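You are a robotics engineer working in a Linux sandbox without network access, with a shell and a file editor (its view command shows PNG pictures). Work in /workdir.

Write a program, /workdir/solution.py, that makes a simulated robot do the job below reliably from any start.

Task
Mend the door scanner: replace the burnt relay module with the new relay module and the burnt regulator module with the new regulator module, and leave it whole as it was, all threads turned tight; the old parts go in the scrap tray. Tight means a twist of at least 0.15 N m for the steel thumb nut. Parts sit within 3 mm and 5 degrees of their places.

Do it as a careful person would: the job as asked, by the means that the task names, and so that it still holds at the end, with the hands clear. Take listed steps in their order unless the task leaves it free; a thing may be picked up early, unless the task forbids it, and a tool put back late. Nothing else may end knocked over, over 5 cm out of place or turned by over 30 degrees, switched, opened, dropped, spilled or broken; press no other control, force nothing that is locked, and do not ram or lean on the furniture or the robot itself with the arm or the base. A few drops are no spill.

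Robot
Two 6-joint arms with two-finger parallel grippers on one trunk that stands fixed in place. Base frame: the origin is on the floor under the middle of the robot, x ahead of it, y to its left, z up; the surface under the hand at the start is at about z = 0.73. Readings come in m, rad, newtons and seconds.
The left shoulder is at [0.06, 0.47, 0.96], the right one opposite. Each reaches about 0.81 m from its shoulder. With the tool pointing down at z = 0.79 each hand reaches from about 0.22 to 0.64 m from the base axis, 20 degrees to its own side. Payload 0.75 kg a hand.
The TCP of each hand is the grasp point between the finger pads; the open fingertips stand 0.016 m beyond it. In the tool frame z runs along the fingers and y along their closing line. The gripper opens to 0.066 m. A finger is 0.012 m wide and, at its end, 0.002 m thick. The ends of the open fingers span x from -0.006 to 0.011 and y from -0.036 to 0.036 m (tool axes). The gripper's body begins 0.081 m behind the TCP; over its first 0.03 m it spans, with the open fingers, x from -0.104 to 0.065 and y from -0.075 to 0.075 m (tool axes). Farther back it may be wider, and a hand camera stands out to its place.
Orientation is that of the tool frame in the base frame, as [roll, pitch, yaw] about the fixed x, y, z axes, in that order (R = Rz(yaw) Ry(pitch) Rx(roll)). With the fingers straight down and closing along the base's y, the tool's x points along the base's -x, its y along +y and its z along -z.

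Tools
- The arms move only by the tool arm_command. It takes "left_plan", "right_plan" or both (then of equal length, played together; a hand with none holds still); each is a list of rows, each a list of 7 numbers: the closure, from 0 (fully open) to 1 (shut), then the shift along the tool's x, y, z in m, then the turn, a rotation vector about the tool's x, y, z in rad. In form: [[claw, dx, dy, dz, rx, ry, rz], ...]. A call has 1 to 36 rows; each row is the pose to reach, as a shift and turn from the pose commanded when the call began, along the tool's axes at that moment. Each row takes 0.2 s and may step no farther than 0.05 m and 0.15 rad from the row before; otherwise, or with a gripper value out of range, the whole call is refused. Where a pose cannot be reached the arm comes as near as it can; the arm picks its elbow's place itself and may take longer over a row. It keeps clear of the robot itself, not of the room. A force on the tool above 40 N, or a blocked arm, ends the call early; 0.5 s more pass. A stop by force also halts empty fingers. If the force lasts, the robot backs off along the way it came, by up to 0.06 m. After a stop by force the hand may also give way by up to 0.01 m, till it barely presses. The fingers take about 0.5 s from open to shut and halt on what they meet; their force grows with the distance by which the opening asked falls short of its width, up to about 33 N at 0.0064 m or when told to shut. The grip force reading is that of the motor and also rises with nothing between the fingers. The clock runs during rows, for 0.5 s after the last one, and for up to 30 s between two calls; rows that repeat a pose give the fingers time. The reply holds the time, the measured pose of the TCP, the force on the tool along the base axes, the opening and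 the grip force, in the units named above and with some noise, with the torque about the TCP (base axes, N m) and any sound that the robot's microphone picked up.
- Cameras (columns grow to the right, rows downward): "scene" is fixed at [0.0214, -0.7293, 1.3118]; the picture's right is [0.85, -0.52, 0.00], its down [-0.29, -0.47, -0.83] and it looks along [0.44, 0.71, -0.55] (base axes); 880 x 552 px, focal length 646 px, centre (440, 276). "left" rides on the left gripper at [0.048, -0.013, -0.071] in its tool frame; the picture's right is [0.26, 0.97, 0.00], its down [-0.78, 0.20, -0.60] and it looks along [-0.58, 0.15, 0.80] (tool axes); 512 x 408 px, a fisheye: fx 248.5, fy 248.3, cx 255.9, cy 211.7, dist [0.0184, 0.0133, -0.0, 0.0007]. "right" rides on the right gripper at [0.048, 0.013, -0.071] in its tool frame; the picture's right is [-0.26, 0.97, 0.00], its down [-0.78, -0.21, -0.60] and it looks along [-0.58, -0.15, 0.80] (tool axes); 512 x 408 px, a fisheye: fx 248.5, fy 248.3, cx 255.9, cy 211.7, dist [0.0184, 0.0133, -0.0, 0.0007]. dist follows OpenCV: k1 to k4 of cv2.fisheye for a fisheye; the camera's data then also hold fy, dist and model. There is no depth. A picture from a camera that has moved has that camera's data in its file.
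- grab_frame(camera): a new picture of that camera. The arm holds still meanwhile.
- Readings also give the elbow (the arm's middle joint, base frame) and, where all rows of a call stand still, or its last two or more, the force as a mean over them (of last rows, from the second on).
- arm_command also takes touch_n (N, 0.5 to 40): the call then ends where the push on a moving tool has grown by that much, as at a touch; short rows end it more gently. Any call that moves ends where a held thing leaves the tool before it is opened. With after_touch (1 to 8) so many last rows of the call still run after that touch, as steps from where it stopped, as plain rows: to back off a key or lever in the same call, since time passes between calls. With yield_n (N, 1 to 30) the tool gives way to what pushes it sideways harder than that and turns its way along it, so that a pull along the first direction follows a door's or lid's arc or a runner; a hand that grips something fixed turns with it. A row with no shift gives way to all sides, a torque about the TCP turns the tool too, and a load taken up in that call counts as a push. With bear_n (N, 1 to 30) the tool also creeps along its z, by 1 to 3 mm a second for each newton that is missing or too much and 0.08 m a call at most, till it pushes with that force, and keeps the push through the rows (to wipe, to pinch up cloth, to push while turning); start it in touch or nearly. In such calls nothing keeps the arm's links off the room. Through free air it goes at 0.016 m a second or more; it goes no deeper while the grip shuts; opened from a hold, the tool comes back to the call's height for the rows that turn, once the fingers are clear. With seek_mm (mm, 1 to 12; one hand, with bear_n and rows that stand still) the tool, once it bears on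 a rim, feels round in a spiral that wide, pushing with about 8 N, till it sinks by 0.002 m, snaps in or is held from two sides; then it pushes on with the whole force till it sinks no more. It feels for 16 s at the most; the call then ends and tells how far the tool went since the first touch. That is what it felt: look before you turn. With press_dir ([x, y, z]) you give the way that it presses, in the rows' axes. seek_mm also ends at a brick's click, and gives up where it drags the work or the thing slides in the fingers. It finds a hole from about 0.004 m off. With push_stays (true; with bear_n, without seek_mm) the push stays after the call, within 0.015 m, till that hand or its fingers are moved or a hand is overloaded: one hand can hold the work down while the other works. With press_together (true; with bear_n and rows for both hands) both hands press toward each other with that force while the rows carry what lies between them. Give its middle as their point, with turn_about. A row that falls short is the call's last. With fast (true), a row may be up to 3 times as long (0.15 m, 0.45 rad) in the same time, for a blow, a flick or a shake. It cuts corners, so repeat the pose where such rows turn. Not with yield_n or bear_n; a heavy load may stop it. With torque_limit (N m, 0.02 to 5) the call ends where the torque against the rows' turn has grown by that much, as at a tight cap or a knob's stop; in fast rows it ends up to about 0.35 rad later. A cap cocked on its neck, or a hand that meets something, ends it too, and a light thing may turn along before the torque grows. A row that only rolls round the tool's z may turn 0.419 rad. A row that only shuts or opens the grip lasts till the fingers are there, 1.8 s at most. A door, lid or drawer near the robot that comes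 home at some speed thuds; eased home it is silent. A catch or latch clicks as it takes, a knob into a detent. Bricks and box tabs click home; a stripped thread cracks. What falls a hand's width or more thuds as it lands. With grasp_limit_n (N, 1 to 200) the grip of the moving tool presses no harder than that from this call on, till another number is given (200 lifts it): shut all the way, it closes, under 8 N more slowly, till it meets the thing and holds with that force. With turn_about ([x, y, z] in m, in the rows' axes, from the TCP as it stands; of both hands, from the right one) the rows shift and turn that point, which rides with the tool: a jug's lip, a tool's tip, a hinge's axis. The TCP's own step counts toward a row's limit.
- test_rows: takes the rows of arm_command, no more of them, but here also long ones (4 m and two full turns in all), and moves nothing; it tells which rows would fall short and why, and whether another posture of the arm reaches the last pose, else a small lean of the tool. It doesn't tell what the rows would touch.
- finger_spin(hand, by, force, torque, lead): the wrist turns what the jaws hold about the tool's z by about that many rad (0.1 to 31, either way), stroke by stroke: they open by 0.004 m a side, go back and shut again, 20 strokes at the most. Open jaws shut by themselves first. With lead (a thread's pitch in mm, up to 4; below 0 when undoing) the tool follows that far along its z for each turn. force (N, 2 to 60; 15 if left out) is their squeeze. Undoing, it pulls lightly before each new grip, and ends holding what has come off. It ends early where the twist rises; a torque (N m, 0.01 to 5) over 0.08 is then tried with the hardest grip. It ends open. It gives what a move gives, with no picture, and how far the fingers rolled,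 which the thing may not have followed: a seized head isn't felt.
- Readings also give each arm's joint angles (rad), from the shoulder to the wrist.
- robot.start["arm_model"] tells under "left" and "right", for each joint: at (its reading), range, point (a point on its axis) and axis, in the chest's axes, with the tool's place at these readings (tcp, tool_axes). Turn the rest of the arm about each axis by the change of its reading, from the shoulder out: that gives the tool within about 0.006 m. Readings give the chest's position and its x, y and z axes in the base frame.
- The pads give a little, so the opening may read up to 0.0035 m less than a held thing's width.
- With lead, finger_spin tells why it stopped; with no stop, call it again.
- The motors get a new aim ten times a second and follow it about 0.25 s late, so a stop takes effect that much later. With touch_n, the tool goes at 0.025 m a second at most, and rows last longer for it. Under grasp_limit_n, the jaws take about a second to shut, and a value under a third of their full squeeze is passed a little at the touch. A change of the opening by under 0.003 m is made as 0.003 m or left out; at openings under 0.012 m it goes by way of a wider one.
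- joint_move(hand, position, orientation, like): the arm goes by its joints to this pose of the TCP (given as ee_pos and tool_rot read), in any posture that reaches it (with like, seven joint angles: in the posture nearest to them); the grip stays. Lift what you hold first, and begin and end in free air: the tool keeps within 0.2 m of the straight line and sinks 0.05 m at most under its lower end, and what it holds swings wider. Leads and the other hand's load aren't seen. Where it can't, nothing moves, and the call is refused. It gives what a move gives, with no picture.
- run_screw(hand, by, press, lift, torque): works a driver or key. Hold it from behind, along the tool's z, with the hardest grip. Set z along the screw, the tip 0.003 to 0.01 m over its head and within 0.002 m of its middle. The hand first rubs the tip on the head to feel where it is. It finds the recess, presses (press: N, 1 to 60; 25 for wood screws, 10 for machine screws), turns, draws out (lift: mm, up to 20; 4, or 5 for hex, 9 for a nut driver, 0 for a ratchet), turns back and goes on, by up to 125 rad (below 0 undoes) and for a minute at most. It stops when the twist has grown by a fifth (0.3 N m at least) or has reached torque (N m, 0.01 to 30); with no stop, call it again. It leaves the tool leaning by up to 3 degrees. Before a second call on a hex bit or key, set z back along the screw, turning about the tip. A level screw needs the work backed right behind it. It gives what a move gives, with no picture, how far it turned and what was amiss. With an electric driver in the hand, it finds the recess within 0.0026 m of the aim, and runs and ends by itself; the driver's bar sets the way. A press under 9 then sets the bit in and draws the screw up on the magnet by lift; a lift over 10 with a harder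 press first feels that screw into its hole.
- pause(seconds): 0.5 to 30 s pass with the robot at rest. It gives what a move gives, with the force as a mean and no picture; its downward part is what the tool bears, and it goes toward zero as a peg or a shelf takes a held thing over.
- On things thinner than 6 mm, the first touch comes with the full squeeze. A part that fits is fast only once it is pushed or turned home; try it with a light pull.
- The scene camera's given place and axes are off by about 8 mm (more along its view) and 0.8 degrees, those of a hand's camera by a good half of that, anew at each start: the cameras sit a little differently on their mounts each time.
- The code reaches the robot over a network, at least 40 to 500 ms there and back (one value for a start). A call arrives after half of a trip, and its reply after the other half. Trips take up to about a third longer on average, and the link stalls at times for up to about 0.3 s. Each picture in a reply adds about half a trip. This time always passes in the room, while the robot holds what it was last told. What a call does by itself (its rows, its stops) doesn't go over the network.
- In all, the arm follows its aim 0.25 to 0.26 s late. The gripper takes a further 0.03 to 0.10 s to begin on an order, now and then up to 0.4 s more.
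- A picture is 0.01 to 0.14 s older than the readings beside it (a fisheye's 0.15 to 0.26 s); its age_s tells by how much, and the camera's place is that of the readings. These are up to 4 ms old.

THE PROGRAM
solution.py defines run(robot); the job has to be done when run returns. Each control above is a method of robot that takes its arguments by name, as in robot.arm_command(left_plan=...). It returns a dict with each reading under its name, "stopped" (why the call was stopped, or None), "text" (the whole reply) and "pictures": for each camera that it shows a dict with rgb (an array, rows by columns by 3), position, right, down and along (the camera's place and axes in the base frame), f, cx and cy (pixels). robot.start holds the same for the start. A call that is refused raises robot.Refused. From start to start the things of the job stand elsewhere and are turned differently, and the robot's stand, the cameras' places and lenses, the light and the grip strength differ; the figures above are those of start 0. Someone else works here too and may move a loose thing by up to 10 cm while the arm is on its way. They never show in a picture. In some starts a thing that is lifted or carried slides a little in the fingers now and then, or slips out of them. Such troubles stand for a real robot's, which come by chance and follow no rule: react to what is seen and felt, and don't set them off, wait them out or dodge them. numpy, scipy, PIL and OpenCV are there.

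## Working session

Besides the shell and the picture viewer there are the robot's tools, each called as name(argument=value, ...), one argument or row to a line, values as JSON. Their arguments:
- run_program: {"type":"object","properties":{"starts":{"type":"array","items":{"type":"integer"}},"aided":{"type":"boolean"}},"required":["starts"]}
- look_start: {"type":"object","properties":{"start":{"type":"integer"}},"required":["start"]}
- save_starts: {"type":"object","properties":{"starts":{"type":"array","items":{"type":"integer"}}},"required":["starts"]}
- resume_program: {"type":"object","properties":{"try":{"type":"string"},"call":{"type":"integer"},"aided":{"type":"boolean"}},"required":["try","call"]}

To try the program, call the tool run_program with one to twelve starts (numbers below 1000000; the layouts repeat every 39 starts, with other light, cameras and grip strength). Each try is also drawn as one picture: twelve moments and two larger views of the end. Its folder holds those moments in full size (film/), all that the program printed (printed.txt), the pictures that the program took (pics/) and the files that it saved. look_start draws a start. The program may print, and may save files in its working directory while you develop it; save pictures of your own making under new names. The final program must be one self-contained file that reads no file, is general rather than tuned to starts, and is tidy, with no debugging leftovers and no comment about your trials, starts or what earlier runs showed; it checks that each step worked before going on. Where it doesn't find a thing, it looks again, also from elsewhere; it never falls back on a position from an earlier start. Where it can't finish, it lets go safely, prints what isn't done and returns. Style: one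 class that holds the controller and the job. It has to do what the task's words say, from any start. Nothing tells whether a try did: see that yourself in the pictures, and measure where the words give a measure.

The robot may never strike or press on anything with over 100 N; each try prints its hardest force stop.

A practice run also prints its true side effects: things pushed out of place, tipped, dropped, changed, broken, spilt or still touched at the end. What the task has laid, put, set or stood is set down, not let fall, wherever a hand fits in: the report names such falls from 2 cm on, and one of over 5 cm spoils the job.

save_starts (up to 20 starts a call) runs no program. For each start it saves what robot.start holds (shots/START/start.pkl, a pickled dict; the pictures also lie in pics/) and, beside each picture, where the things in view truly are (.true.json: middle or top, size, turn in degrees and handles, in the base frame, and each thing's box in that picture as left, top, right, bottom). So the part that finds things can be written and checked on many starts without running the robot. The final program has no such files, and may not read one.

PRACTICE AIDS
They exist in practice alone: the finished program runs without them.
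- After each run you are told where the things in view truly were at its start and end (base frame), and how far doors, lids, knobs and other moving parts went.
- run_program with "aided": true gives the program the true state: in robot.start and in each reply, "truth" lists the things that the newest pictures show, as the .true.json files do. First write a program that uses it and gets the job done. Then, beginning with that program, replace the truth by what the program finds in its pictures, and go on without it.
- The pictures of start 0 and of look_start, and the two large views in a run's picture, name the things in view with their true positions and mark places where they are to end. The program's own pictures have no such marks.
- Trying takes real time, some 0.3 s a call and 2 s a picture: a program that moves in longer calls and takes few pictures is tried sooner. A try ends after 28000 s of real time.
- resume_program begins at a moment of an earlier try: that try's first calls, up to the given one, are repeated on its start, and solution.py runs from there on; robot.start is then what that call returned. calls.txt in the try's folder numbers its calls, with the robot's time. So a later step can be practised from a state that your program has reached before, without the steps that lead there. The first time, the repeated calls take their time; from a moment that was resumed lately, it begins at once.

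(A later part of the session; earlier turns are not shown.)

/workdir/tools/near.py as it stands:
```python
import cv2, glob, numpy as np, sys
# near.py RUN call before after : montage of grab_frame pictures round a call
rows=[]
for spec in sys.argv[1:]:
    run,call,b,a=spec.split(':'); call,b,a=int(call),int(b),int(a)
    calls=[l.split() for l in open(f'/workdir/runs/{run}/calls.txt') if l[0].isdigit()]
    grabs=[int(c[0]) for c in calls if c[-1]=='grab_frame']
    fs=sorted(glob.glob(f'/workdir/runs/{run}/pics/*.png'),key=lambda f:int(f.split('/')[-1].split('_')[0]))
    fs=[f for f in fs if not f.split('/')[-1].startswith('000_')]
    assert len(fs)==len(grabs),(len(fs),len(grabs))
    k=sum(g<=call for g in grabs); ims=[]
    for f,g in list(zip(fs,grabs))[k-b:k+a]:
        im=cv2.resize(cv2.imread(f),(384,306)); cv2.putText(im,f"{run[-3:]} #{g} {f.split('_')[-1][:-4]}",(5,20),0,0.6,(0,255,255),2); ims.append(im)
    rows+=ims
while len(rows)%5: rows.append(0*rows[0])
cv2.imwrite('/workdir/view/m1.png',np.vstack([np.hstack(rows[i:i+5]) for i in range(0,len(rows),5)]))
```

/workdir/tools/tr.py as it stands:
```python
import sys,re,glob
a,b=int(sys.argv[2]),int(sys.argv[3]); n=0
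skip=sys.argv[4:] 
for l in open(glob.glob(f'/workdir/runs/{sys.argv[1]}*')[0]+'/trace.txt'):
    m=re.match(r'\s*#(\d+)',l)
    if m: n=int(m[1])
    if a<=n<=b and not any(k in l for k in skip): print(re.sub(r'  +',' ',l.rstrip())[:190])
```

run_program(
  starts=[136,137,138,139,140,141,142,143,144,145],
  aided=true,
)

```text
start 136: the program ran to its end; ended at 1959 s after 1146 calls; force stops 0; side effects: none; picture: runs/063_start136/film.png
truly, at the start (base frame, m): scanner cover middle [0.468, 0.035, 0.774], turned -90.0 degrees; new relay module middle [0.33, 0.134, 0.753], turned 102.0 degrees; new regulator module middle [0.408, 0.291, 0.753], turned -22.0 degrees; steel thumb nut middle [0.468, 0.101, 0.808], turned -90.0 degrees; steel thumb nut middle [0.469, -0.031, 0.808], turned -90.0 degrees; door scrap top [0.379, -0.265, 0.745], turned -90.0 degrees; scanner back plate middle [0.468, 0.035, 0.776], turned -90.0 degrees; grey project board middle [0.456, 0.035, 0.735], turned -90.0 degrees; scrap tray middle [0.379, -0.265, 0.755], turned -90.0 degrees
truly, at the end (base frame, m): scanner cover middle [0.468, 0.038, 0.774], turned -90.0 degrees; steel thumb nut middle [0.469, 0.104, 0.808], turned -108.0 degrees; steel thumb nut middle [0.468, -0.028, 0.808], turned 113.0 degrees; burnt relay module middle [0.38, -0.231, 0.757], turned -90.0 degrees; burnt regulator module middle [0.38, -0.295, 0.757], turned -90.0 degrees; door scrap top [0.379, -0.265, 0.745], turned -90.0 degrees; scrap tray middle [0.379, -0.265, 0.755], turned -90.0 degrees; scanner back plate middle [0.468, 0.038, 0.776], turned -90.0 degrees; grey project board middle [0.456, 0.035, 0.735], turned -90.0 degrees
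SUMMARY
#272 Trouble: the right nut was DROPPED
#329 Trouble: the coil board was DROPPED
#367 Trouble: the fingers missed the coil board
#428 Trouble: the clamp was DROPPED
#744 Trouble: the cover has slipped out of the fingers
#906 Trouble: the right nut has slipped out of the fingers
#1146 The scanner is mended.
END calls 1146 time 1958.9 cpu 371.67355744500003

start 137: the program ran to its end; ended at 6398 s after 1555 calls; force stops 0; side effects: door plate was pushed out of place; picture: runs/063_start137/film.png
truly, at the start (base frame, m): scanner cover middle [0.418, -0.115, 0.774], turned -90.0 degrees; new relay module middle [0.384, 0.044, 0.753], turned -52.0 degrees; new regulator module middle [0.34, 0.186, 0.753], turned 37.0 degrees; steel thumb nut middle [0.418, -0.049, 0.808], turned -90.0 degrees; steel thumb nut middle [0.418, -0.181, 0.808], turned -90.0 degrees; door scrap top [0.329, -0.415, 0.745], turned -90.0 degrees; scanner back plate middle [0.418, -0.115, 0.776], turned -90.0 degrees; grey project board middle [0.406, -0.115, 0.735], turned -90.0 degrees; scrap tray middle [0.329, -0.415, 0.755], turned -90.0 degrees; leaflet middle [0.684, -0.121, 0.863], turned -91.0 degrees
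truly, at the end (base frame, m): module clamp middle [0.265, -0.136, 0.76], turned -91.0 degrees; coil board middle [0.493, 0.106, 0.748], turned -91.0 degrees; scanner cover middle [0.501, -0.207, 0.768], turned -92.0 degrees; new relay module middle [0.372, 0.025, 0.763], turned -90.0 degrees; new regulator module middle [0.34, 0.186, 0.753], turned 37.0 degrees; steel thumb nut middle [0.275, 0.078, 0.748], turned 141.0 degrees; steel thumb nut middle [0.374, -0.176, 0.748], turned 139.0 degrees; burnt relay module middle [0.33, -0.382, 0.757], turned -91.0 degrees; burnt regulator module middle [0.326, -0.046, 0.756], turned 174.0 degrees; door scrap top [0.328, -0.415, 0.745], turned -90.0 degrees; scrap tray middle [0.328, -0.415, 0.755], turned -90.0 degrees; grey project board middle [0.406, -0.115, 0.735], turned -90.0 degrees; scanner back plate middle [0.372, -0.003, 0.776], turned -90.0 degrees; leaflet middle [0.684, -0.121, 0.863], turned -91.0 degrees
SUMMARY
#524 Trouble: the burnt regulator was DROPPED
#640 Trouble: can't find the burnt regulator
#774 Trouble: can't find the burnt regulator
#926 Trouble: can't find the burnt regulator
#1087 Trouble: can't find the burnt regulator
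#1239 Trouble: can't find the burnt regulator
#1399 Trouble: can't find the burnt regulator
#1549 Trouble: can't find the burnt regulator
#1555 Not done: put the burnt regulator in the tray; plug in the new regulator; put the clamp back; put the coil board back; put the cover back; screw the l
END calls 1555 time 6397.9 cpu 3946.847882308

start 138: the program ran to its end; ended at 1140 s after 510 calls; force stops 0; side effects: door plate was pushed out of place; picture: runs/063_start138/film.png
truly, at the start (base frame, m): scanner cover middle [0.418, -0.015, 0.774], turned -90.0 degrees; new relay module middle [0.35, 0.069, 0.753], turned -92.0 degrees; new regulator module middle [0.343, 0.327, 0.753], turned 137.0 degrees; steel thumb nut middle [0.418, 0.051, 0.808], turned -90.0 degrees; steel thumb nut middle [0.418, -0.081, 0.808], turned -90.0 degrees; door scrap top [0.329, -0.315, 0.745], turned -90.0 degrees; scanner back plate middle [0.418, -0.015, 0.776], turned -90.0 degrees; grey project board middle [0.406, -0.015, 0.735], turned -90.0 degrees; scrap tray middle [0.329, -0.315, 0.755], turned -90.0 degrees; leaflet middle [0.682, -0.022, 0.863], turned -90.0 degrees
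truly, at the end (base frame, m): scanner cover middle [0.313, -0.081, 0.773], turned 10.0 degrees; new relay module middle [0.252, -0.137, 0.751], turned 6.0 degrees; new regulator module middle [0.343, 0.327, 0.753], turned 137.0 degrees; steel thumb nut middle [0.377, 0.171, 0.748], turned 157.0 degrees; steel thumb nut middle [0.377, -0.069, 0.814], turned -89.0 degrees; door scrap top [0.329, -0.315, 0.745], turned -90.0 degrees; scrap tray middle [0.329, -0.315, 0.755], turned -90.0 degrees; scanner back plate middle [0.312, -0.08, 0.775], turned 10.0 degrees; grey project board middle [0.406, -0.015, 0.735], turned -90.0 degrees
SUMMARY
#225 Trouble: the left nut was DROPPED
#343 Trouble: the right nut has slipped out of the fingers
#364 Trouble: the right hand was stopped: stopped in row 6 (right hand): the held thing left the tool; the commanded pose is now the measured one
#374 Trouble: the scanner isn't where it was
#417 Trouble: the new relay isn't where it was
#446 Trouble: no hand gets at the new relay
#479 Trouble: no hand gets at the new relay
#490 Trouble: no hand gets at the new relay
#508 Trouble: no hand gets at the new relay
#510 Not done: take off the right nut; take off the cover; take off the coil board; take off the clamp; put the burnt relay in the tray; plug in the new re
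END calls 510 time 1139.7 cpu 434.611524757

start 139: the program ran to its end; ended at 1741 s after 1238 calls; force stops 0; side effects: none; picture: runs/063_start139/film.png
truly, at the start (base frame, m): scanner cover middle [0.468, 0.035, 0.774], turned -90.0 degrees; new relay module middle [0.49, 0.224, 0.753], turned 87.0 degrees; new regulator module middle [0.431, 0.297, 0.753], turned -151.0 degrees; steel thumb nut middle [0.469, 0.101, 0.808], turned -90.0 degrees; steel thumb nut middle [0.469, -0.031, 0.808], turned -90.0 degrees; door scrap top [0.379, -0.265, 0.745], turned -90.0 degrees; scanner back plate middle [0.468, 0.035, 0.776], turned -90.0 degrees; grey project board middle [0.456, 0.035, 0.735], turned -90.0 degrees; scrap tray middle [0.379, -0.265, 0.755], turned -90.0 degrees
truly, at the end (base frame, m): scanner cover middle [0.466, 0.037, 0.774], turned -90.0 degrees; steel thumb nut middle [0.465, 0.103, 0.808], turned -102.0 degrees; steel thumb nut middle [0.466, -0.029, 0.808], turned -51.0 degrees; burnt relay module middle [0.379, -0.231, 0.757], turned -90.0 degrees; burnt regulator module middle [0.379, -0.297, 0.757], turned -91.0 degrees; door scrap top [0.379, -0.265, 0.745], turned -90.0 degrees; scrap tray middle [0.379, -0.265, 0.755], turned -90.0 degrees; scanner back plate middle [0.465, 0.037, 0.776], turned -90.0 degrees; grey project board middle [0.456, 0.035, 0.735], turned -90.0 degrees
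SUMMARY
#276 Trouble: the cover was DROPPED
#335 Trouble: the coil board was DROPPED
#541 Trouble: the coil board isn't where it was
#805 Trouble: the new regulator was DROPPED
#1238 The scanner is mended.
END calls 1238 time 1740.7 cpu 307.922779171

start 140: the program ran to its end; ended at 1687 s after 1043 calls; force stops 0; side effects: none; picture: runs/063_start140/film.png
truly, at the start (base frame, m): scanner cover middle [0.468, -0.065, 0.774], turned -90.0 degrees; new relay module middle [0.554, 0.024, 0.753], turned -155.0 degrees; new regulator module middle [0.439, 0.139, 0.753], turned -171.0 degrees; steel thumb nut middle [0.469, 0.001, 0.808], turned -90.0 degrees; steel thumb nut middle [0.469, -0.131, 0.808], turned -90.0 degrees; door scrap top [0.379, -0.365, 0.745], turned -90.0 degrees; scrap tray middle [0.379, -0.365, 0.755], turned -90.0 degrees; scanner back plate middle [0.468, -0.065, 0.776], turned -90.0 degrees; grey project board middle [0.456, -0.065, 0.735], turned -90.0 degrees; leaflet middle [0.737, -0.065, 0.863], turned -90.0 degrees
truly, at the end (base frame, m): scanner cover middle [0.466, -0.065, 0.774], turned -90.0 degrees; steel thumb nut middle [0.465, 0.001, 0.808], turned -63.0 degrees; steel thumb nut middle [0.466, -0.131, 0.808], turned 62.0 degrees; burnt relay module middle [0.379, -0.331, 0.757], turned -90.0 degrees; burnt regulator module middle [0.38, -0.398, 0.757], turned -90.0 degrees; door scrap top [0.379, -0.365, 0.745], turned -90.0 degrees; scrap tray middle [0.379, -0.365, 0.755], turned -90.0 degrees; scanner back plate middle [0.466, -0.065, 0.776], turned -90.0 degrees; grey project board middle [0.456, -0.065, 0.735], turned -90.0 degrees
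SUMMARY
#236 Trouble: the right nut was DROPPED
#372 Trouble: the coil board was DROPPED
#784 Trouble: the left nut was DROPPED
#1043 The scanner is mended.
END calls 1043 time 1686.8 cpu 297.62367263699997

start 141: the program ran to its end; ended at 1636 s after 1032 calls; force stops 1, the hardest at 43 N; side effects: none; picture: runs/063_start141/film.png
truly, at the start (base frame, m): scanner cover middle [0.418, -0.015, 0.774], turned -90.0 degrees; new relay module middle [0.445, 0.158, 0.753], turned 125.0 degrees; new regulator module middle [0.268, 0.28, 0.753], turned 52.0 degrees; steel thumb nut middle [0.418, 0.051, 0.808], turned -90.0 degrees; steel thumb nut middle [0.418, -0.081, 0.808], turned -90.0 degrees; door scrap top [0.329, -0.315, 0.745], turned -90.0 degrees; scanner back plate middle [0.418, -0.015, 0.776], turned -90.0 degrees; grey project board middle [0.406, -0.015, 0.735], turned -90.0 degrees; scrap tray middle [0.329, -0.315, 0.755], turned -90.0 degrees; leaflet middle [0.681, -0.039, 0.863], turned -89.0 degrees
truly, at the end (base frame, m): scanner cover middle [0.419, -0.015, 0.774], turned -89.0 degrees; steel thumb nut middle [0.417, 0.051, 0.808], turned -117.0 degrees; steel thumb nut middle [0.419, -0.081, 0.808], turned -26.0 degrees; burnt relay module middle [0.331, -0.28, 0.757], turned 1.0 degrees; burnt regulator module middle [0.333, -0.345, 0.757], turned -90.0 degrees; door scrap top [0.33, -0.315, 0.745], turned -90.0 degrees; scrap tray middle [0.33, -0.315, 0.755], turned -90.0 degrees; scanner back plate middle [0.418, -0.015, 0.776], turned -89.0 degrees; grey project board middle [0.406, -0.015, 0.735], turned -90.0 degrees; leaflet middle [0.681, -0.039, 0.863], turned -89.0 degrees
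SUMMARY
#188 Trouble: the left nut was DROPPED
#216 Trouble: the left hand was stopped: stopped in row 2 (left hand): the force on the tool passed its limit at 43 N (the readings are from after the stop
#451 Trouble: the burnt relay was DROPPED
#521 Trouble: the new relay was DROPPED
#1032 The scanner is mended.
END calls 1032 time 1636.3 cpu 260.17446928699997

start 142: the program ran to its end; ended at 1775 s after 1017 calls; force stops 0; side effects: none; picture: runs/063_start142/film.png
truly, at the start (base frame, m): scanner cover middle [0.418, -0.015, 0.774], turned -90.0 degrees; new relay module middle [0.291, 0.178, 0.753], turned 41.0 degrees; new regulator module middle [0.393, 0.276, 0.753], turned 32.0 degrees; steel thumb nut middle [0.418, 0.051, 0.808], turned -90.0 degrees; steel thumb nut middle [0.418, -0.081, 0.808], turned -90.0 degrees; door scrap top [0.329, -0.315, 0.745], turned -90.0 degrees; scanner back plate middle [0.418, -0.015, 0.776], turned -90.0 degrees; grey project board middle [0.406, -0.015, 0.735], turned -90.0 degrees; scrap tray middle [0.329, -0.315, 0.755], turned -90.0 degrees; leaflet middle [0.676, -0.015, 0.863], turned -90.0 degrees
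truly, at the end (base frame, m): scanner cover middle [0.417, -0.016, 0.774], turned -91.0 degrees; steel thumb nut middle [0.419, 0.05, 0.808], turned -106.0 degrees; steel thumb nut middle [0.415, -0.082, 0.808], turned 54.0 degrees; burnt relay module middle [0.329, -0.28, 0.757], turned -90.0 degrees; burnt regulator module middle [0.329, -0.346, 0.757], turned -90.0 degrees; door scrap top [0.329, -0.315, 0.745], turned -90.0 degrees; scrap tray middle [0.329, -0.315, 0.755], turned -90.0 degrees; scanner back plate middle [0.417, -0.016, 0.776], turned -92.0 degrees; grey project board middle [0.406, -0.015, 0.735], turned -90.0 degrees
SUMMARY
#283 Trouble: the cover was DROPPED
#611 Trouble: the coil board was DROPPED
#857 Trouble: the right nut was DROPPED
#1017 The scanner is mended.
END calls 1017 time 1774.5 cpu 233.41127532800002

start 143: the program ran to its end; ended at 1862 s after 1092 calls; force stops 0; side effects: none; picture: runs/063_start143/film.png
truly, at the start (base frame, m): scanner cover middle [0.468, 0.085, 0.774], turned -90.0 degrees; new relay module middle [0.299, 0.269, 0.753], turned 101.0 degrees; new regulator module middle [0.383, 0.383, 0.753], turned 73.0 degrees; steel thumb nut middle [0.468, 0.151, 0.808], turned -90.0 degrees; steel thumb nut middle [0.468, 0.019, 0.808], turned -90.0 degrees; door scrap top [0.379, -0.215, 0.745], turned -90.0 degrees; scanner back plate middle [0.468, 0.085, 0.776], turned -90.0 degrees; scrap tray middle [0.379, -0.215, 0.755], turned -90.0 degrees; grey project board middle [0.456, 0.085, 0.735], turned -90.0 degrees
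truly, at the end (base frame, m): scanner cover middle [0.465, 0.087, 0.774], turned -90.0 degrees; steel thumb nut middle [0.467, 0.152, 0.808], turned -96.0 degrees; steel thumb nut middle [0.465, 0.02, 0.808], turned -47.0 degrees; burnt relay module middle [0.38, -0.179, 0.757], turned -90.0 degrees; burnt regulator module middle [0.379, -0.247, 0.757], turned -90.0 degrees; door scrap top [0.378, -0.215, 0.745], turned -90.0 degrees; scrap tray middle [0.378, -0.215, 0.755], turned -90.0 degrees; scanner back plate middle [0.466, 0.086, 0.776], turned -90.0 degrees; grey project board middle [0.456, 0.085, 0.735], turned -90.0 degrees
SUMMARY
#294 Trouble: the cover was DROPPED
#320 Trouble: the cover isn't where it was
#357 Trouble: the cover was DROPPED
#645 Trouble: the new regulator was DROPPED
#1092 The scanner is mended.
END calls 1092 time 1861.8 cpu 359.388400844

start 144: the program ran to its end; ended at 1648 s after 1087 calls; force stops 0; side effects: none; picture: runs/063_start144/film.png
truly, at the start (base frame, m): scanner cover middle [0.468, 0.035, 0.774], turned -90.0 degrees; new relay module middle [0.446, 0.225, 0.753], turned 28.0 degrees; new regulator module middle [0.368, 0.356, 0.753], turned 117.0 degrees; steel thumb nut middle [0.468, 0.101, 0.808], turned -90.0 degrees; steel thumb nut middle [0.469, -0.031, 0.808], turned -90.0 degrees; door scrap top [0.379, -0.265, 0.745], turned -90.0 degrees; scanner back plate middle [0.468, 0.035, 0.776], turned -90.0 degrees; scrap tray middle [0.379, -0.265, 0.755], turned -90.0 degrees; grey project board middle [0.456, 0.035, 0.735], turned -90.0 degrees; leaflet middle [0.73, 0.037, 0.863], turned -91.0 degrees
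truly, at the end (base frame, m): scanner cover middle [0.468, 0.036, 0.774], turned -90.0 degrees; steel thumb nut middle [0.467, 0.102, 0.808], turned -117.0 degrees; steel thumb nut middle [0.467, -0.03, 0.808], turned 11.0 degrees; burnt relay module middle [0.379, -0.232, 0.757], turned -90.0 degrees; burnt regulator module middle [0.378, -0.297, 0.757], turned -90.0 degrees; door scrap top [0.379, -0.265, 0.745], turned -90.0 degrees; scrap tray middle [0.379, -0.265, 0.755], turned -90.0 degrees; scanner back plate middle [0.467, 0.036, 0.776], turned -90.0 degrees; grey project board middle [0.456, 0.035, 0.735], turned -90.0 degrees
SUMMARY
#294 Trouble: the cover was DROPPED
#703 Trouble: the coil board was DROPPED
#926 Trouble: the right nut was DROPPED
#1087 The scanner is mended.
END calls 1087 time 1647.8 cpu 274.925227736

start 145: the program ran to its end; ended at 1670 s after 1001 calls; force stops 0; side effects: none; picture: runs/063_start145/film.png
truly, at the start (base frame, m): scanner cover middle [0.418, -0.065, 0.774], turned -90.0 degrees; new relay module middle [0.342, 0.042, 0.753], turned 171.0 degrees; new regulator module middle [0.36, 0.156, 0.753], turned 105.0 degrees; steel thumb nut middle [0.418, 0.001, 0.808], turned -90.0 degrees; steel thumb nut middle [0.418, -0.131, 0.808], turned -90.0 degrees; door scrap top [0.329, -0.365, 0.745], turned -90.0 degrees; scrap tray middle [0.329, -0.365, 0.755], turned -90.0 degrees; scanner back plate middle [0.418, -0.065, 0.776], turned -90.0 degrees; grey project board middle [0.406, -0.065, 0.735], turned -90.0 degrees; leaflet middle [0.685, -0.081, 0.863], turned -91.0 degrees
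truly, at the end (base frame, m): scanner cover middle [0.418, -0.066, 0.774], turned -89.0 degrees; steel thumb nut middle [0.417, 0.001, 0.808], turned -140.0 degrees; steel thumb nut middle [0.419, -0.131, 0.808], turned -28.0 degrees; burnt relay module middle [0.33, -0.333, 0.757], turned -90.0 degrees; burnt regulator module middle [0.328, -0.397, 0.757], turned -90.0 degrees; door scrap top [0.329, -0.365, 0.745], turned -90.0 degrees; scrap tray middle [0.329, -0.365, 0.755], turned -90.0 degrees; scanner back plate middle [0.418, -0.065, 0.776], turned -89.0 degrees; grey project board middle [0.406, -0.065, 0.735], turned -90.0 degrees; leaflet middle [0.685, -0.081, 0.863], turned -91.0 degrees; blue plug middle [0.424, 0.692, 0.736], turned 90.0 degrees
SUMMARY
#305 Trouble: the cover was DROPPED
#364 Trouble: the clamp was DROPPED
#810 Trouble: the right nut was DROPPED
#1001 The scanner is mended.
END calls 1001 time 1670.2 cpu 234.661722918
```

```bash
cd /workdir && ./py tools/tr.py 063_start138 300 420 | cut -c1-230
```

```text
#301 grip r 36 () -> 36.0
#304 see r scanner: ok 0.85 d[0.1 0. 0.2][ 0. -0.1 -0.1] (378.4,0.8,0.0|0.3,t0) err[-0.6 1.8 0.5] dyaw -1.7 tilt 0
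#306 settle r 2 calls miss[-0.1 0.4 -0.4][-0.1 0.2 0. ]
#307 grip r 0 (14,) -> 21.6
#310 grip r 36 () -> 35.4
#313 see r scanner: ok 0.83 d[0.2 0.1 0. ][ 0. -0.1 -0.2] (378.4,0.8,0.0|0.1,t0) err[-0.6 1.8 0.5] dyaw -1.9 tilt 0
#314 settle r 1 calls miss[-0.2 -0.1 -0.2][-0.2 0. 0.3]
#315 grip r 0 (14,) -> 21.6
#318 grip r 36 () -> 36.6
#321 see r scanner: ok 0.85 d[-0.2 -0.2 0.2][ 0. -0.1 -0.3] (378.1,0.6,0.0|-0.2,t0) err[0.1 1.6 0.5] dyaw -1.2 tilt 0
#323 settle r 2 calls miss[0.6 0.5 0.3][0.2 0. 0.1]
#324 grip r 0 (14,) -> 21.6
#327 grip r 36 () -> 36.6
#330 see r scanner: ok 0.85 d[-0.6 -0.6 -0.1][ 0. -0.1 -0.5] (377.5,0.1,0.0|-0.7,t0) err[-0.5 2.1 0.5] dyaw -1.7 tilt 0
#332 settle r 2 calls miss[0.4 0. 0.2][ 0.1 -0.3 0.1]
#333 grip r 0 (14,) -> 21.9
#336 grip r 36 () -> 35.4
#339 see r scanner: ok 0.85 d[-0.1 0.1 -0. ][ 0. -0. 0.1] (377.3,0.1,0.0|-0.6,t0) err[-0.7 2.1 0.5] dyaw -1.6 tilt 0
#340 settle r 1 calls miss[-0.9 -0.1 -0.2][ 0. -0. -0.]
#341 grip r 0 (200,) -> 21.3
 #343 STOPPED stopped in row 8 (right hand): the held thing left the tool; the commanded pose is now the measured one
Trouble: the right nut has slipped out of the fingers
#343 free_hands
#343 lose right nut
#344 grip r 18 () -> 18.0
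#349 look_over right [375. -67. 833.] 0.17 0
#351 guesses right nut 16.1s 0.57(375.9,-66.1,65.2|-0.6,t3) 0.57(376.7,-65.3,61.9|-0.7,t3) 0.50(374.3,-67.7,71.5|53.0,t5) 0.36(285.6,-7.4,50.7|-1.7,t95)
#351 inspect right nut (375.9,-66.1,65.2|-0.6,t3)
#351 look_over right [376. -66. 813.] 0.119 -1.347
#353 look_over right [376. -66. 813.] 0.119 1.053
#355 guesses right nut 5.8s 0.50(376.4,-65.7,66.0|-0.7,t1) 0.49(376.5,-65.9,66.6|-0.7,t1) 0.49(375.7,-64.8,63.9|0.1,t2) 0.45(376.4,-66.4,67.5|50.8,t2)
#355 trial 0.94 0.61 r0.07 r0.47 misfit 0.0 (376.5,-66.0,66.6|-0.6,t1)
#355 trial 0.94 0.61 r0.07 r0.47 misfit 0.0 (376.5,-66.1,66.6|-0.6,t1)
#355 trial 0.94 0.61 r0.06 r0.47 misfit 0.0 (376.4,-66.0,66.6|0.2,t1)
#355 trial 0.94 0.58 r-0.04 r0.43 misfit 0.0 (376.4,-66.0,66.6|50.7,t1)
#355 guesses right nut 6.1s 0.55(376.6,-66.2,66.4|-0.7,t0) 0.54(376.3,-66.1,67.0|-0.6,t0) 0.49(374.7,-66.4,69.6|52.0,t4) 0.40(390.9,-59.6,60.8|29.8,t50)
#355 trial 0.62 0.93 r0.06 r0.48 misfit 0.0 (376.5,-66.1,66.6|-0.3,t0)
#355 trial 0.62 0.93 r0.06 r0.48 misfit 0.0 (376.5,-66.1,66.6|-0.4,t1)
#355 trial 0.59 0.94 r-0.02 r0.44 misfit 0.0 (376.4,-66.1,66.7|51.8,t1)
#355 trial 0.32 0.25 r-0.15 r0.53 misfit 0.0 (387.8,-58.3,70.3|28.6,t55)
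#355 inspected right nut True (376.6,-65.9,66.0|-0.6,t0) scanner err[-2.4 2.1 0. ] dyaw 106.4 tilt 0
#357 see r scanner: ok 0.79 d[-0.5 -0.6 -0.9][-0.1 -0. -0.2] (376.9,-0.3,0.0|-0.9,t0) err[-1.1 1.7 0.5] dyaw -1.9 tilt 0
#358 settle r 1 calls miss[-1. -0.7 -1.7][0.2 0. 0.1]
#360 see r scanner: ok 0.82 d[0.6 0.1 0. ][ 0. -0.1 0.2] (377.3,-0.2,0.0|-0.7,t0) err[-0.7 1.8 0.5] dyaw -1.7 tilt 0
#360 settle r 0 calls miss[ 0.1 0. -0.5][-0. 0.3 -0.4]
#361 grip r 0 (200,) -> 21.9
 #364 STOPPED stopped in row 6 (right hand): the held thing left the tool; the commanded pose is now the measured one
Trouble: the right hand was stopped: stopped in row 6 (right hand): the held thing left the tool; the commanded pose is now the measured one
#364 free_hands
#365 grip r 18 () -> 18.0
#374 see r scanner: NO 0.24 d[-1.1 -0.7 0.1][ 0. -0. -0.5] (377.3,-0.2,0.0|-0.7,t0) err[65.3 79.8 1.5] dyaw -100.7 tilt 1
#374 see r scanner: NO 0.24 d[ 0.9 -0.8 0. ][ 0. -0. -2.2] (377.3,-0.2,0.0|-0.7,t0) err[65.3 79.8 1.5] dyaw -100.7 tilt 1
#374 lose scanner
Trouble: the scanner isn't where it was
#374 free_hands
#375 grip r 40 () -> 39.9
#381 look_over right [ 380. -160.] 0.17 2
#383 guesses scanner 2.0s 0.21(219.1,-201.0,-11.1|-1.7,t7) 0.13(170.7,-273.7,-2.9|-1.3,t1) 0.11(173.2,-164.6,-3.3|-1.1,t1)
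#383 look_over right [ 380. -160.] 0.17 0
#385 guesses scanner 1.8s 0.25(607.1,-86.3,3.5|-34.0,t2) 0.18(603.6,120.2,4.5|-46.9,t3) 0.16(265.3,-1.9,4.0|-1.4,t1)
#385 look_over left [360. 340.] 0.17 2
#388 guesses scanner 1.9s 0.26(188.4,461.0,-0.2|-1.3,t1) 0.20(229.5,199.2,1.3|-0.6,t2) 0.08(152.2,249.9,-2.6|0.9,t2)
#388 look_over left [280. 100.] 0.17 0
#391 guesses scanner 1.9s 0.64(308.6,-76.7,-0.2|-82.2,t1) 0.29(192.4,67.7,23.5|-1.3,t2) 0.23(590.5,-178.7,5.1|51.6,t1)
#391 look_over right [309. -77. 741.] 0.15 0
#394 guesses scanner 1.9s 0.55(310.6,-76.2,-1.0|-81.5,t1) 0.19(607.4,-198.0,13.2|74.7,t1) 0.14(600.8,134.0,2.1|-56.8,t1)
#394 look_over right [ 280. -100.] 0.17 0
#396 guesses scanner 1.9s 0.55(310.7,-77.7,-1.1|-81.7,t1) 0.20(594.4,111.7,8.1|-42.1,t3) 0.19(188.4,-69.3,19.3|-1.6,t2)
#396 look_over right [311. -78. 740.] 0.15 0
#398 guesses scanner 1.7s 0.47(310.2,-69.8,-3.8|-81.4,t7) 0.19(607.8,-200.7,12.7|74.5,t1) 0.19(602.9,118.7,4.1|-42.2,t3)
#398 look_over left [380. 160.] 0.17 2
#402 guesses scanner 1.6s 0.25(239.6,101.2,9.5|-0.8,t2) 0.05(152.0,150.3,1.4|4.0,t1) -0.02(86.2,59.3,-5.1|-1.2,t0)
#402 look_over right [377. -0. 781.] 0.17 -2
#407 guesses scanner 1.4s 0.26(234.0,-8.6,5.6|-0.9,t3) 0.11(160.5,141.9,4.8|2.6,t2) -0.05(89.2,23.4,-5.4|-0.8,t1)
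#407 look_over right [377. -0. 781.] 0.17 0
#409 guesses scanner 1.7s 0.79(310.7,-76.8,-1.4|-81.6,t1) 0.15(598.2,-165.8,-5.8|46.4,t2) 0.06(636.4,112.4,7.9|-64.5,t3)
#409 look_over right [311. -77. 740.] 0.15 0
#411 guesses scanner 1.8s 0.56(310.3,-77.2,-1.1|-81.8,t0) 0.19(605.3,121.0,2.5|-41.9,t2) 0.13(173.9,35.0,-10.8|-1.4,t8)
#411 see r scanner: ok 0.72 d[-0.1 -0. -0.7][-0. -0. 0.1] (310.2,-77.3,0.0|-81.6,t0) err[-1.8 2.7 1.5] dyaw 178.4 tilt 1
#411 put_aside new relay
#414 plan new relay 274 goals 0.4s right w16 o36 grasp[ 2. 0.4 13. ] at(270.4,2.5,13.0|90.9,t175) goal(504.4,-127.0,0.0|0.0,t0) hand(506.4,-126.6,13.0|90.0,t175)
#414 pick new relay
#417 see r new relay: NO 0.01 d[ 0.1 -0. -0. ][-0. -0. -0.] (268.4,2.0,0.0|0.9,t0) err[ 16.4 139. 1.9] dyaw -95.1 tilt 7
#417 see r new relay: NO 0.03 d[-11.1 -1. 0. ][-0. 0. -0.9] (268.4,2.0,0.0|0.9,t0) err[ 16.4 139. 1.9] dyaw -95.1 tilt 7
#417 lose new relay
Trouble: the new relay isn't where it was
#417 free_hands
#418 grip r 36 () -> 36.0
```

```bash
cd /workdir && ./py tools/near.py 063_start138:343:3:12
```

```text
(no output)
```

View /workdir/view/m1.png

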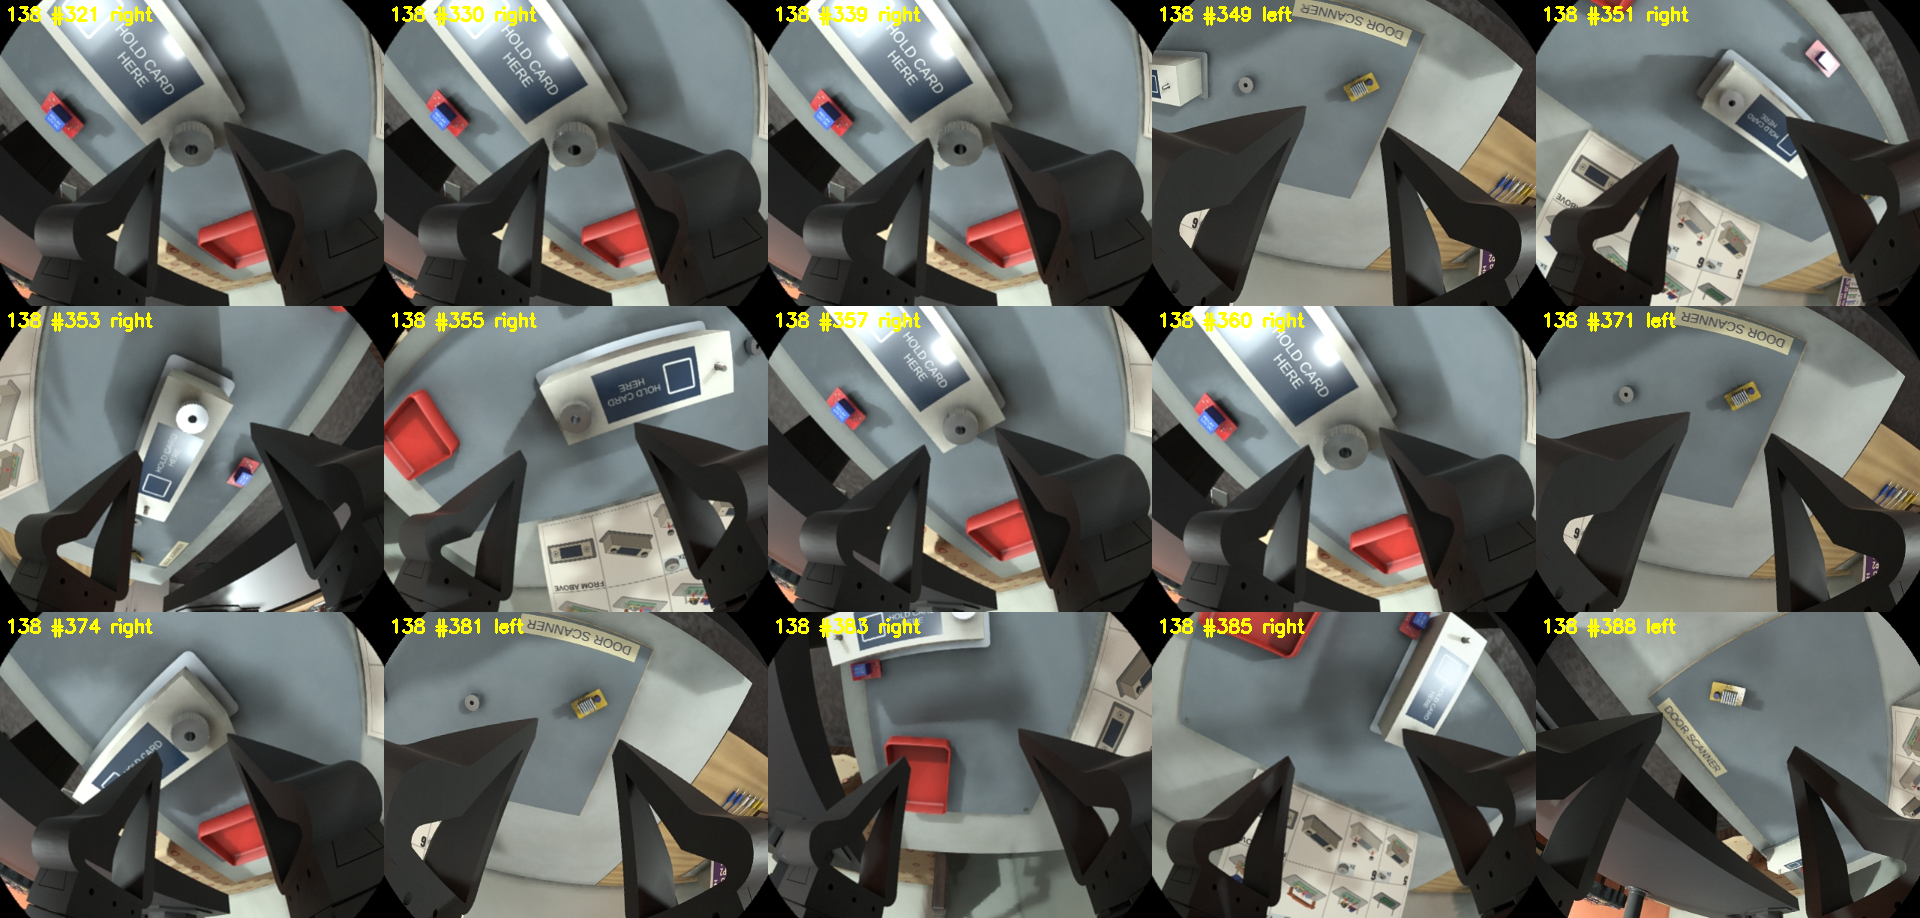

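```bash
cd /workdir && cat tools/jl.py; ./py tools/jl.py 063_start138 331 366 | cut -c1-250; ./py tools/tr.py 063_start138 270 300 | cut -c1-200
```

```text
import sys,pickle,glob,numpy as np
np.set_printoptions(precision=3,suppress=True,linewidth=220)
L=pickle.load(open(glob.glob(f'/workdir/runs/{sys.argv[1]}*')[0]+'/log.pkl','rb'))
for n in range(int(sys.argv[2]),int(sys.argv[3])+1):
    name,k,r=L[n]
    if name!='arm_command': print(n,name,k); continue
    h='left' if 'left_plan' in k else 'right'; p=k[h+'_plan']
    print(n,h[0],len(p),np.array(p[-1]),{a:b for a,b in k.items() if 'plan' not in a and a!='fast'},'ee',np.array(r[h+'_ee_pos']),'q',np.array(r[h+'_joint angles'])[[0,1,3,4,5,6]],'F',r[h+'_wrist_force'],'Tz',r[h+'_wrist_torque'][2],'w',r[h+'_width'],(r['stopped'] or '')[:30])
331 r 2 [ 0.455 -0.001 -0.002  0.     0.005 -0.007  0.001] {} ee [ 0.377 -0.07   0.826] q [0.895 0.691 1.319 0.016 1.122 2.803] F [5.3, 6.9, -2.1] Tz 0.02 w 0.0366 
332 r 2 [ 0.455 -0.002 -0.     0.013  0.005 -0.015 -0.007] {} ee [ 0.377 -0.069  0.825] q [0.897 0.693 1.319 0.014 1.119 2.803] F [-4.5, -4.7, 1.6] Tz -0.04 w 0.0366 
333 r 2 [ 1. -0.  0. -0.  0.  0.  0.] {'grasp_limit_n': 14} ee [ 0.377 -0.069  0.825] q [0.897 0.693 1.319 0.012 1.119 2.803] F [-4.1, -6.8, 0.9] Tz 0.01 w 0.0219 
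334 r 11 [ 1.     0.007 -0.    -0.002 -0.    -0.002 -3.081] {} ee [ 0.379 -0.063  0.825] q [ 0.902  0.714  1.278  0.01   1.141 -0.264] F [-5.1, -7.2, 1.8] Tz -0.04 w 0.0216 
335 r 11 [ 1.     0.005 -0.002 -0.012  0.034 -0.001 -2.514] {} ee [ 0.375 -0.067  0.826] q [ 0.902  0.689  1.323  0.01   1.114 -2.784] F [4.7, 5.1, -1.7] Tz -0.02 w 0.0216 
336 r 2 [ 0.455  0.     0.    -0.     0.     0.     0.   ] {'grasp_limit_n': 200} ee [ 0.375 -0.068  0.826] q [ 0.901  0.688  1.323  0.014  1.114 -2.798] F [2.7, 2.8, -2.5] Tz 0.02 w 0.0354 
337 r 12 [ 0.455  0.005  0.001  0.011 -0.034  0.013  3.205] {} ee [ 0.381 -0.065  0.826] q [0.897 0.709 1.285 0.01  1.136 0.4  ] F [-1.4, -1.3, 1.1] Tz 0.01 w 0.0354 
338 r 11 [ 0.455  0.005  0.001 -0.011 -0.029  0.     2.396] {} ee [ 0.378 -0.069  0.826] q [0.897 0.691 1.319 0.012 1.115 2.801] F [2.9, 2.3, -3.5] Tz 0.02 w 0.0354 
339 grab_frame {'camera': 'right'}
340 r 2 [ 0.455 -0.001  0.001 -0.     0.002 -0.005 -0.   ] {} ee [ 0.378 -0.069  0.826] q [0.897 0.691 1.319 0.012 1.115 2.801] F [4.1, 5.7, -2.6] Tz 0.02 w 0.0354 
341 r 2 [1. 0. 0. 0. 0. 0. 0.] {'grasp_limit_n': 200} ee [ 0.377 -0.069  0.826] q [0.899 0.689 1.319 0.009 1.117 2.803] F [2.7, 3.6, -0.3] Tz -0.02 w 0.0213 
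342 r 12 [ 1.     0.005 -0.001  0.011  0.027  0.005 -2.807] {} ee [ 0.379 -0.064  0.827] q [0.901 0.71  1.281 0.012 1.141 0.009] F [-4.9, -6.7, 0.3] Tz 0.01 w 0.0213 
343 r 8 [ 1.    -0.002 -0.001 -0.035  0.    -0.021  0.01 ] {} ee [ 0.379 -0.065  0.845] q [0.901 0.682 1.265 0.009 1.189 0.012] F [2.6, 3.8, 1.2] Tz 0.03 w 0.0 stopped in row 8 (right hand):
344 r 2 [ 0.727 -0.     0.    -0.     0.     0.     0.   ] {'grasp_limit_n': 200} ee [ 0.379 -0.065  0.845] q [0.902 0.682 1.265 0.009 1.192 0.012] F [-3.3, -4.2, -0.1] Tz 0.01 w 0.018 
345 r 4 [ 0.727 -0.005  0.    -0.042 -0.001 -0.038 -0.   ] {} ee [ 0.379 -0.063  0.873] q [0.902 0.646 1.234 0.01  1.246 0.012] F [0.1, 0.8, -3.1] Tz 0.01 w 0.018 
346 joint_move {'hand': 'left', 'position': [0.327, 0.2988, 0.9315], 'orientation': [-3.112, 0.007, -3.128], 'like': [0.557, -0.054, 0.0, 2.08, 0.024, 1.094, 0.559]}
347 r 12 [ 0.727  0.21  -0.119 -0.06   0.012 -0.009  0.913] {} ee [ 0.34  -0.299  0.934] q [ 0.538 -0.038  2.051  0.021  1.087  0.548] F [4.4, 3.3, -1.3] Tz 0.03 w 0.018 
348 joint_move {'hand': 'right', 'position': [0.3399, -0.299, 0.9343], 'orientation': [3.103, 0.026, 3.119], 'like': [0.538, -0.038, 0.0, 2.051, 0.021, 1.087, 0.548]}
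349 grab_frame {'camera': 'left'}
350 r 12 [ 0.    -0.033  0.236  0.023  0.017  0.037 -0.919] {} ee [ 0.376 -0.068  0.914] q [0.901 0.602 1.171 0.009 1.379 0.01 ] F [-4.6, -6.7, -0.5] Tz -0.02 w 0.066 
351 grab_frame {'camera': 'right'}
352 r 7 [ 0.    -0.001  0.004  0.044  0.007 -0.013 -1.351] {} ee [ 0.375 -0.063  0.871] q [ 0.909  0.646  1.239  0.007  1.25  -1.33 ] F [1.4, 1.7, 1.9] Tz -0.03 w 0.066 
353 grab_frame {'camera': 'right'}
354 r 11 [ 0.     0.008 -0.005 -0.014  0.003 -0.036  2.414] {} ee [ 0.381 -0.066  0.872] q [0.897 0.648 1.234 0.01  1.25  1.052] F [5.9, 7.2, -0.7] Tz 0.05 w 0.066 
355 grab_frame {'camera': 'right'}
356 r 9 [ 0.394  0.007 -0.005  0.031  0.026 -0.008  1.744] {} ee [ 0.377 -0.069  0.854] q [0.899 0.651 1.29  0.009 1.189 2.805] F [-2.8, -2.8, 0.5] Tz -0.01 w 0.0399 
357 grab_frame {'camera': 'right'}
358 r 3 [ 0.394 -0.002  0.002  0.015  0.     0.002 -0.003] {} ee [ 0.377 -0.069  0.841] q [0.899 0.668 1.304 0.009 1.155 2.805] F [0.7, 0.3, 2.0] Tz -0.01 w 0.0399 
359 r 3 [ 0.394 -0.001 -0.     0.015  0.     0.001 -0.   ] {} ee [ 0.377 -0.07   0.826] q [0.899 0.684 1.332 0.009 1.107 2.798] F [-0.1, 1.0, 2.0] Tz -0.01 w 0.0399 
360 grab_frame {'camera': 'right'}
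361 r 2 [ 1. -0.  0. -0.  0.  0.  0.] {'grasp_limit_n': 200} ee [ 0.377 -0.07   0.826] q [0.897 0.684 1.332 0.012 1.107 2.793] F [-0.4, -0.1, 4.6] Tz -0.01 w 0.0219 
362 r 16 [ 1.     0.004  0.004 -0.003 -0.004  0.003 -0.797] {} ee [ 0.38  -0.07   0.826] q [0.892 0.696 1.309 0.017 1.126 2.009] F [-7.3, -7.9, 1.0] Tz -0.16 w 0.0216 
363 r 10 [ 1.     0.009  0.001 -0.01  -0.019 -0.017 -2.666] {} ee [ 0.375 -0.06   0.826] q [ 0.909  0.709  1.286  0.017  1.134 -0.614] F [4.5, 7.4, -3.0] Tz -0.36 w 0.021 
364 r 10 [ 1.     0.007  0.    -0.     0.001  0.003 -2.134] {} ee [ 0.358 -0.054  0.827] q [ 0.941  0.693  1.316  0.023  1.121 -1.983] F [1.1, 1.5, -0.2] Tz -0.02 w 0.0 stopped in row 6 (right hand):
365 r 2 [ 0.727  0.    -0.    -0.     0.     0.     0.   ] {'grasp_limit_n': 200} ee [ 0.357 -0.053  0.827] q [ 0.941  0.691  1.314  0.026  1.121 -1.986] F [1.0, 2.2, 1.1] Tz -0.01 w 0.018 
366 r 5 [ 0.727  0.002 -0.007 -0.041  0.042  0.011 -0.003] {} ee [ 0.359 -0.051  0.855] q [ 0.941  0.646  1.297  0.026  1.162 -1.988] F [0.2, 1.0, -3.3] Tz -0.04 w 0.018 
#270 see r scanner: ok 0.81 d[ 0.1 -0.2 0.4][ 0.1 -0.1 0. ] (377.7,1.1,0.0|-0.0,t0) err[-0.3 2.1 0.5] dyaw -1.0 tilt 0
#276 settle r 6 calls miss[0.2 0.3 0.3][0.2 0.2 0.1]
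#277 grip r 0 (200,) -> 21.9
#281 grip r 36 () -> 35.7
#284 see r scanner: ok 0.87 d[ 0.6 -0.2 0.2][ 0. -0.1 0.4] (378.1,0.9,0.0|0.3,t0) err[-0.9 1.9 0.5] dyaw -1.7 tilt 0
#289 settle r 5 calls miss[-0.3 0.5 -0.1][0.1 0. 0.1]
#290 grip r 0 (14,) -> 22.2
#293 grip r 36 () -> 36.3
#296 see r scanner: ok 0.85 d[ 0.4 -0.1 0.4][ 0.1 -0.1 -0. ] (378.4,0.8,0.0|0.3,t0) err[-0.6 1.8 0.5] dyaw -1.7 tilt 0
#297 settle r 1 calls miss[ 0.4 -0.4 -0.1][-0.1 0.1 0. ]
#298 grip r 0 (14,) -> 22.2
```

```bash
cd /workdir; grep -n "slipped" runs/0[4-6]*/trace.txt | head -50
```

```text
runs/046_start59/trace.txt:381:Trouble: the cover has slipped out of the fingers
runs/046_start60/trace.txt:376:Trouble: the coil board has slipped out of the fingers
runs/046_start63/trace.txt:386:Trouble: the left nut has slipped out of the fingers
runs/046_start64/trace.txt:122:Trouble: the left nut has slipped out of the fingers
runs/046_start64/trace.txt:461:Trouble: the left nut has slipped out of the fingers
runs/046_start68/trace.txt:179:Trouble: the cover has slipped out of the fingers
runs/049_start85/trace.txt:353:Trouble: the coil board has slipped out of the fingers
runs/061_start122/trace.txt:606:Trouble: the cover has slipped out of the fingers
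runs/061_start122/trace.txt:637:Trouble: the cover has slipped out of the fingers
runs/062_start124/trace.txt:384:Trouble: the cover has slipped out of the fingers
runs/062_start127/trace.txt:187:Trouble: the right nut has slipped out of the fingers
runs/062_start132/trace.txt:345:Trouble: the coil board has slipped out of the fingers
runs/063_start136/trace.txt:505:Trouble: the cover has slipped out of the fingers
runs/063_start136/trace.txt:612:Trouble: the right nut has slipped out of the fingers
runs/063_start138/trace.txt:223:Trouble: the right nut has slipped out of the fingers
```

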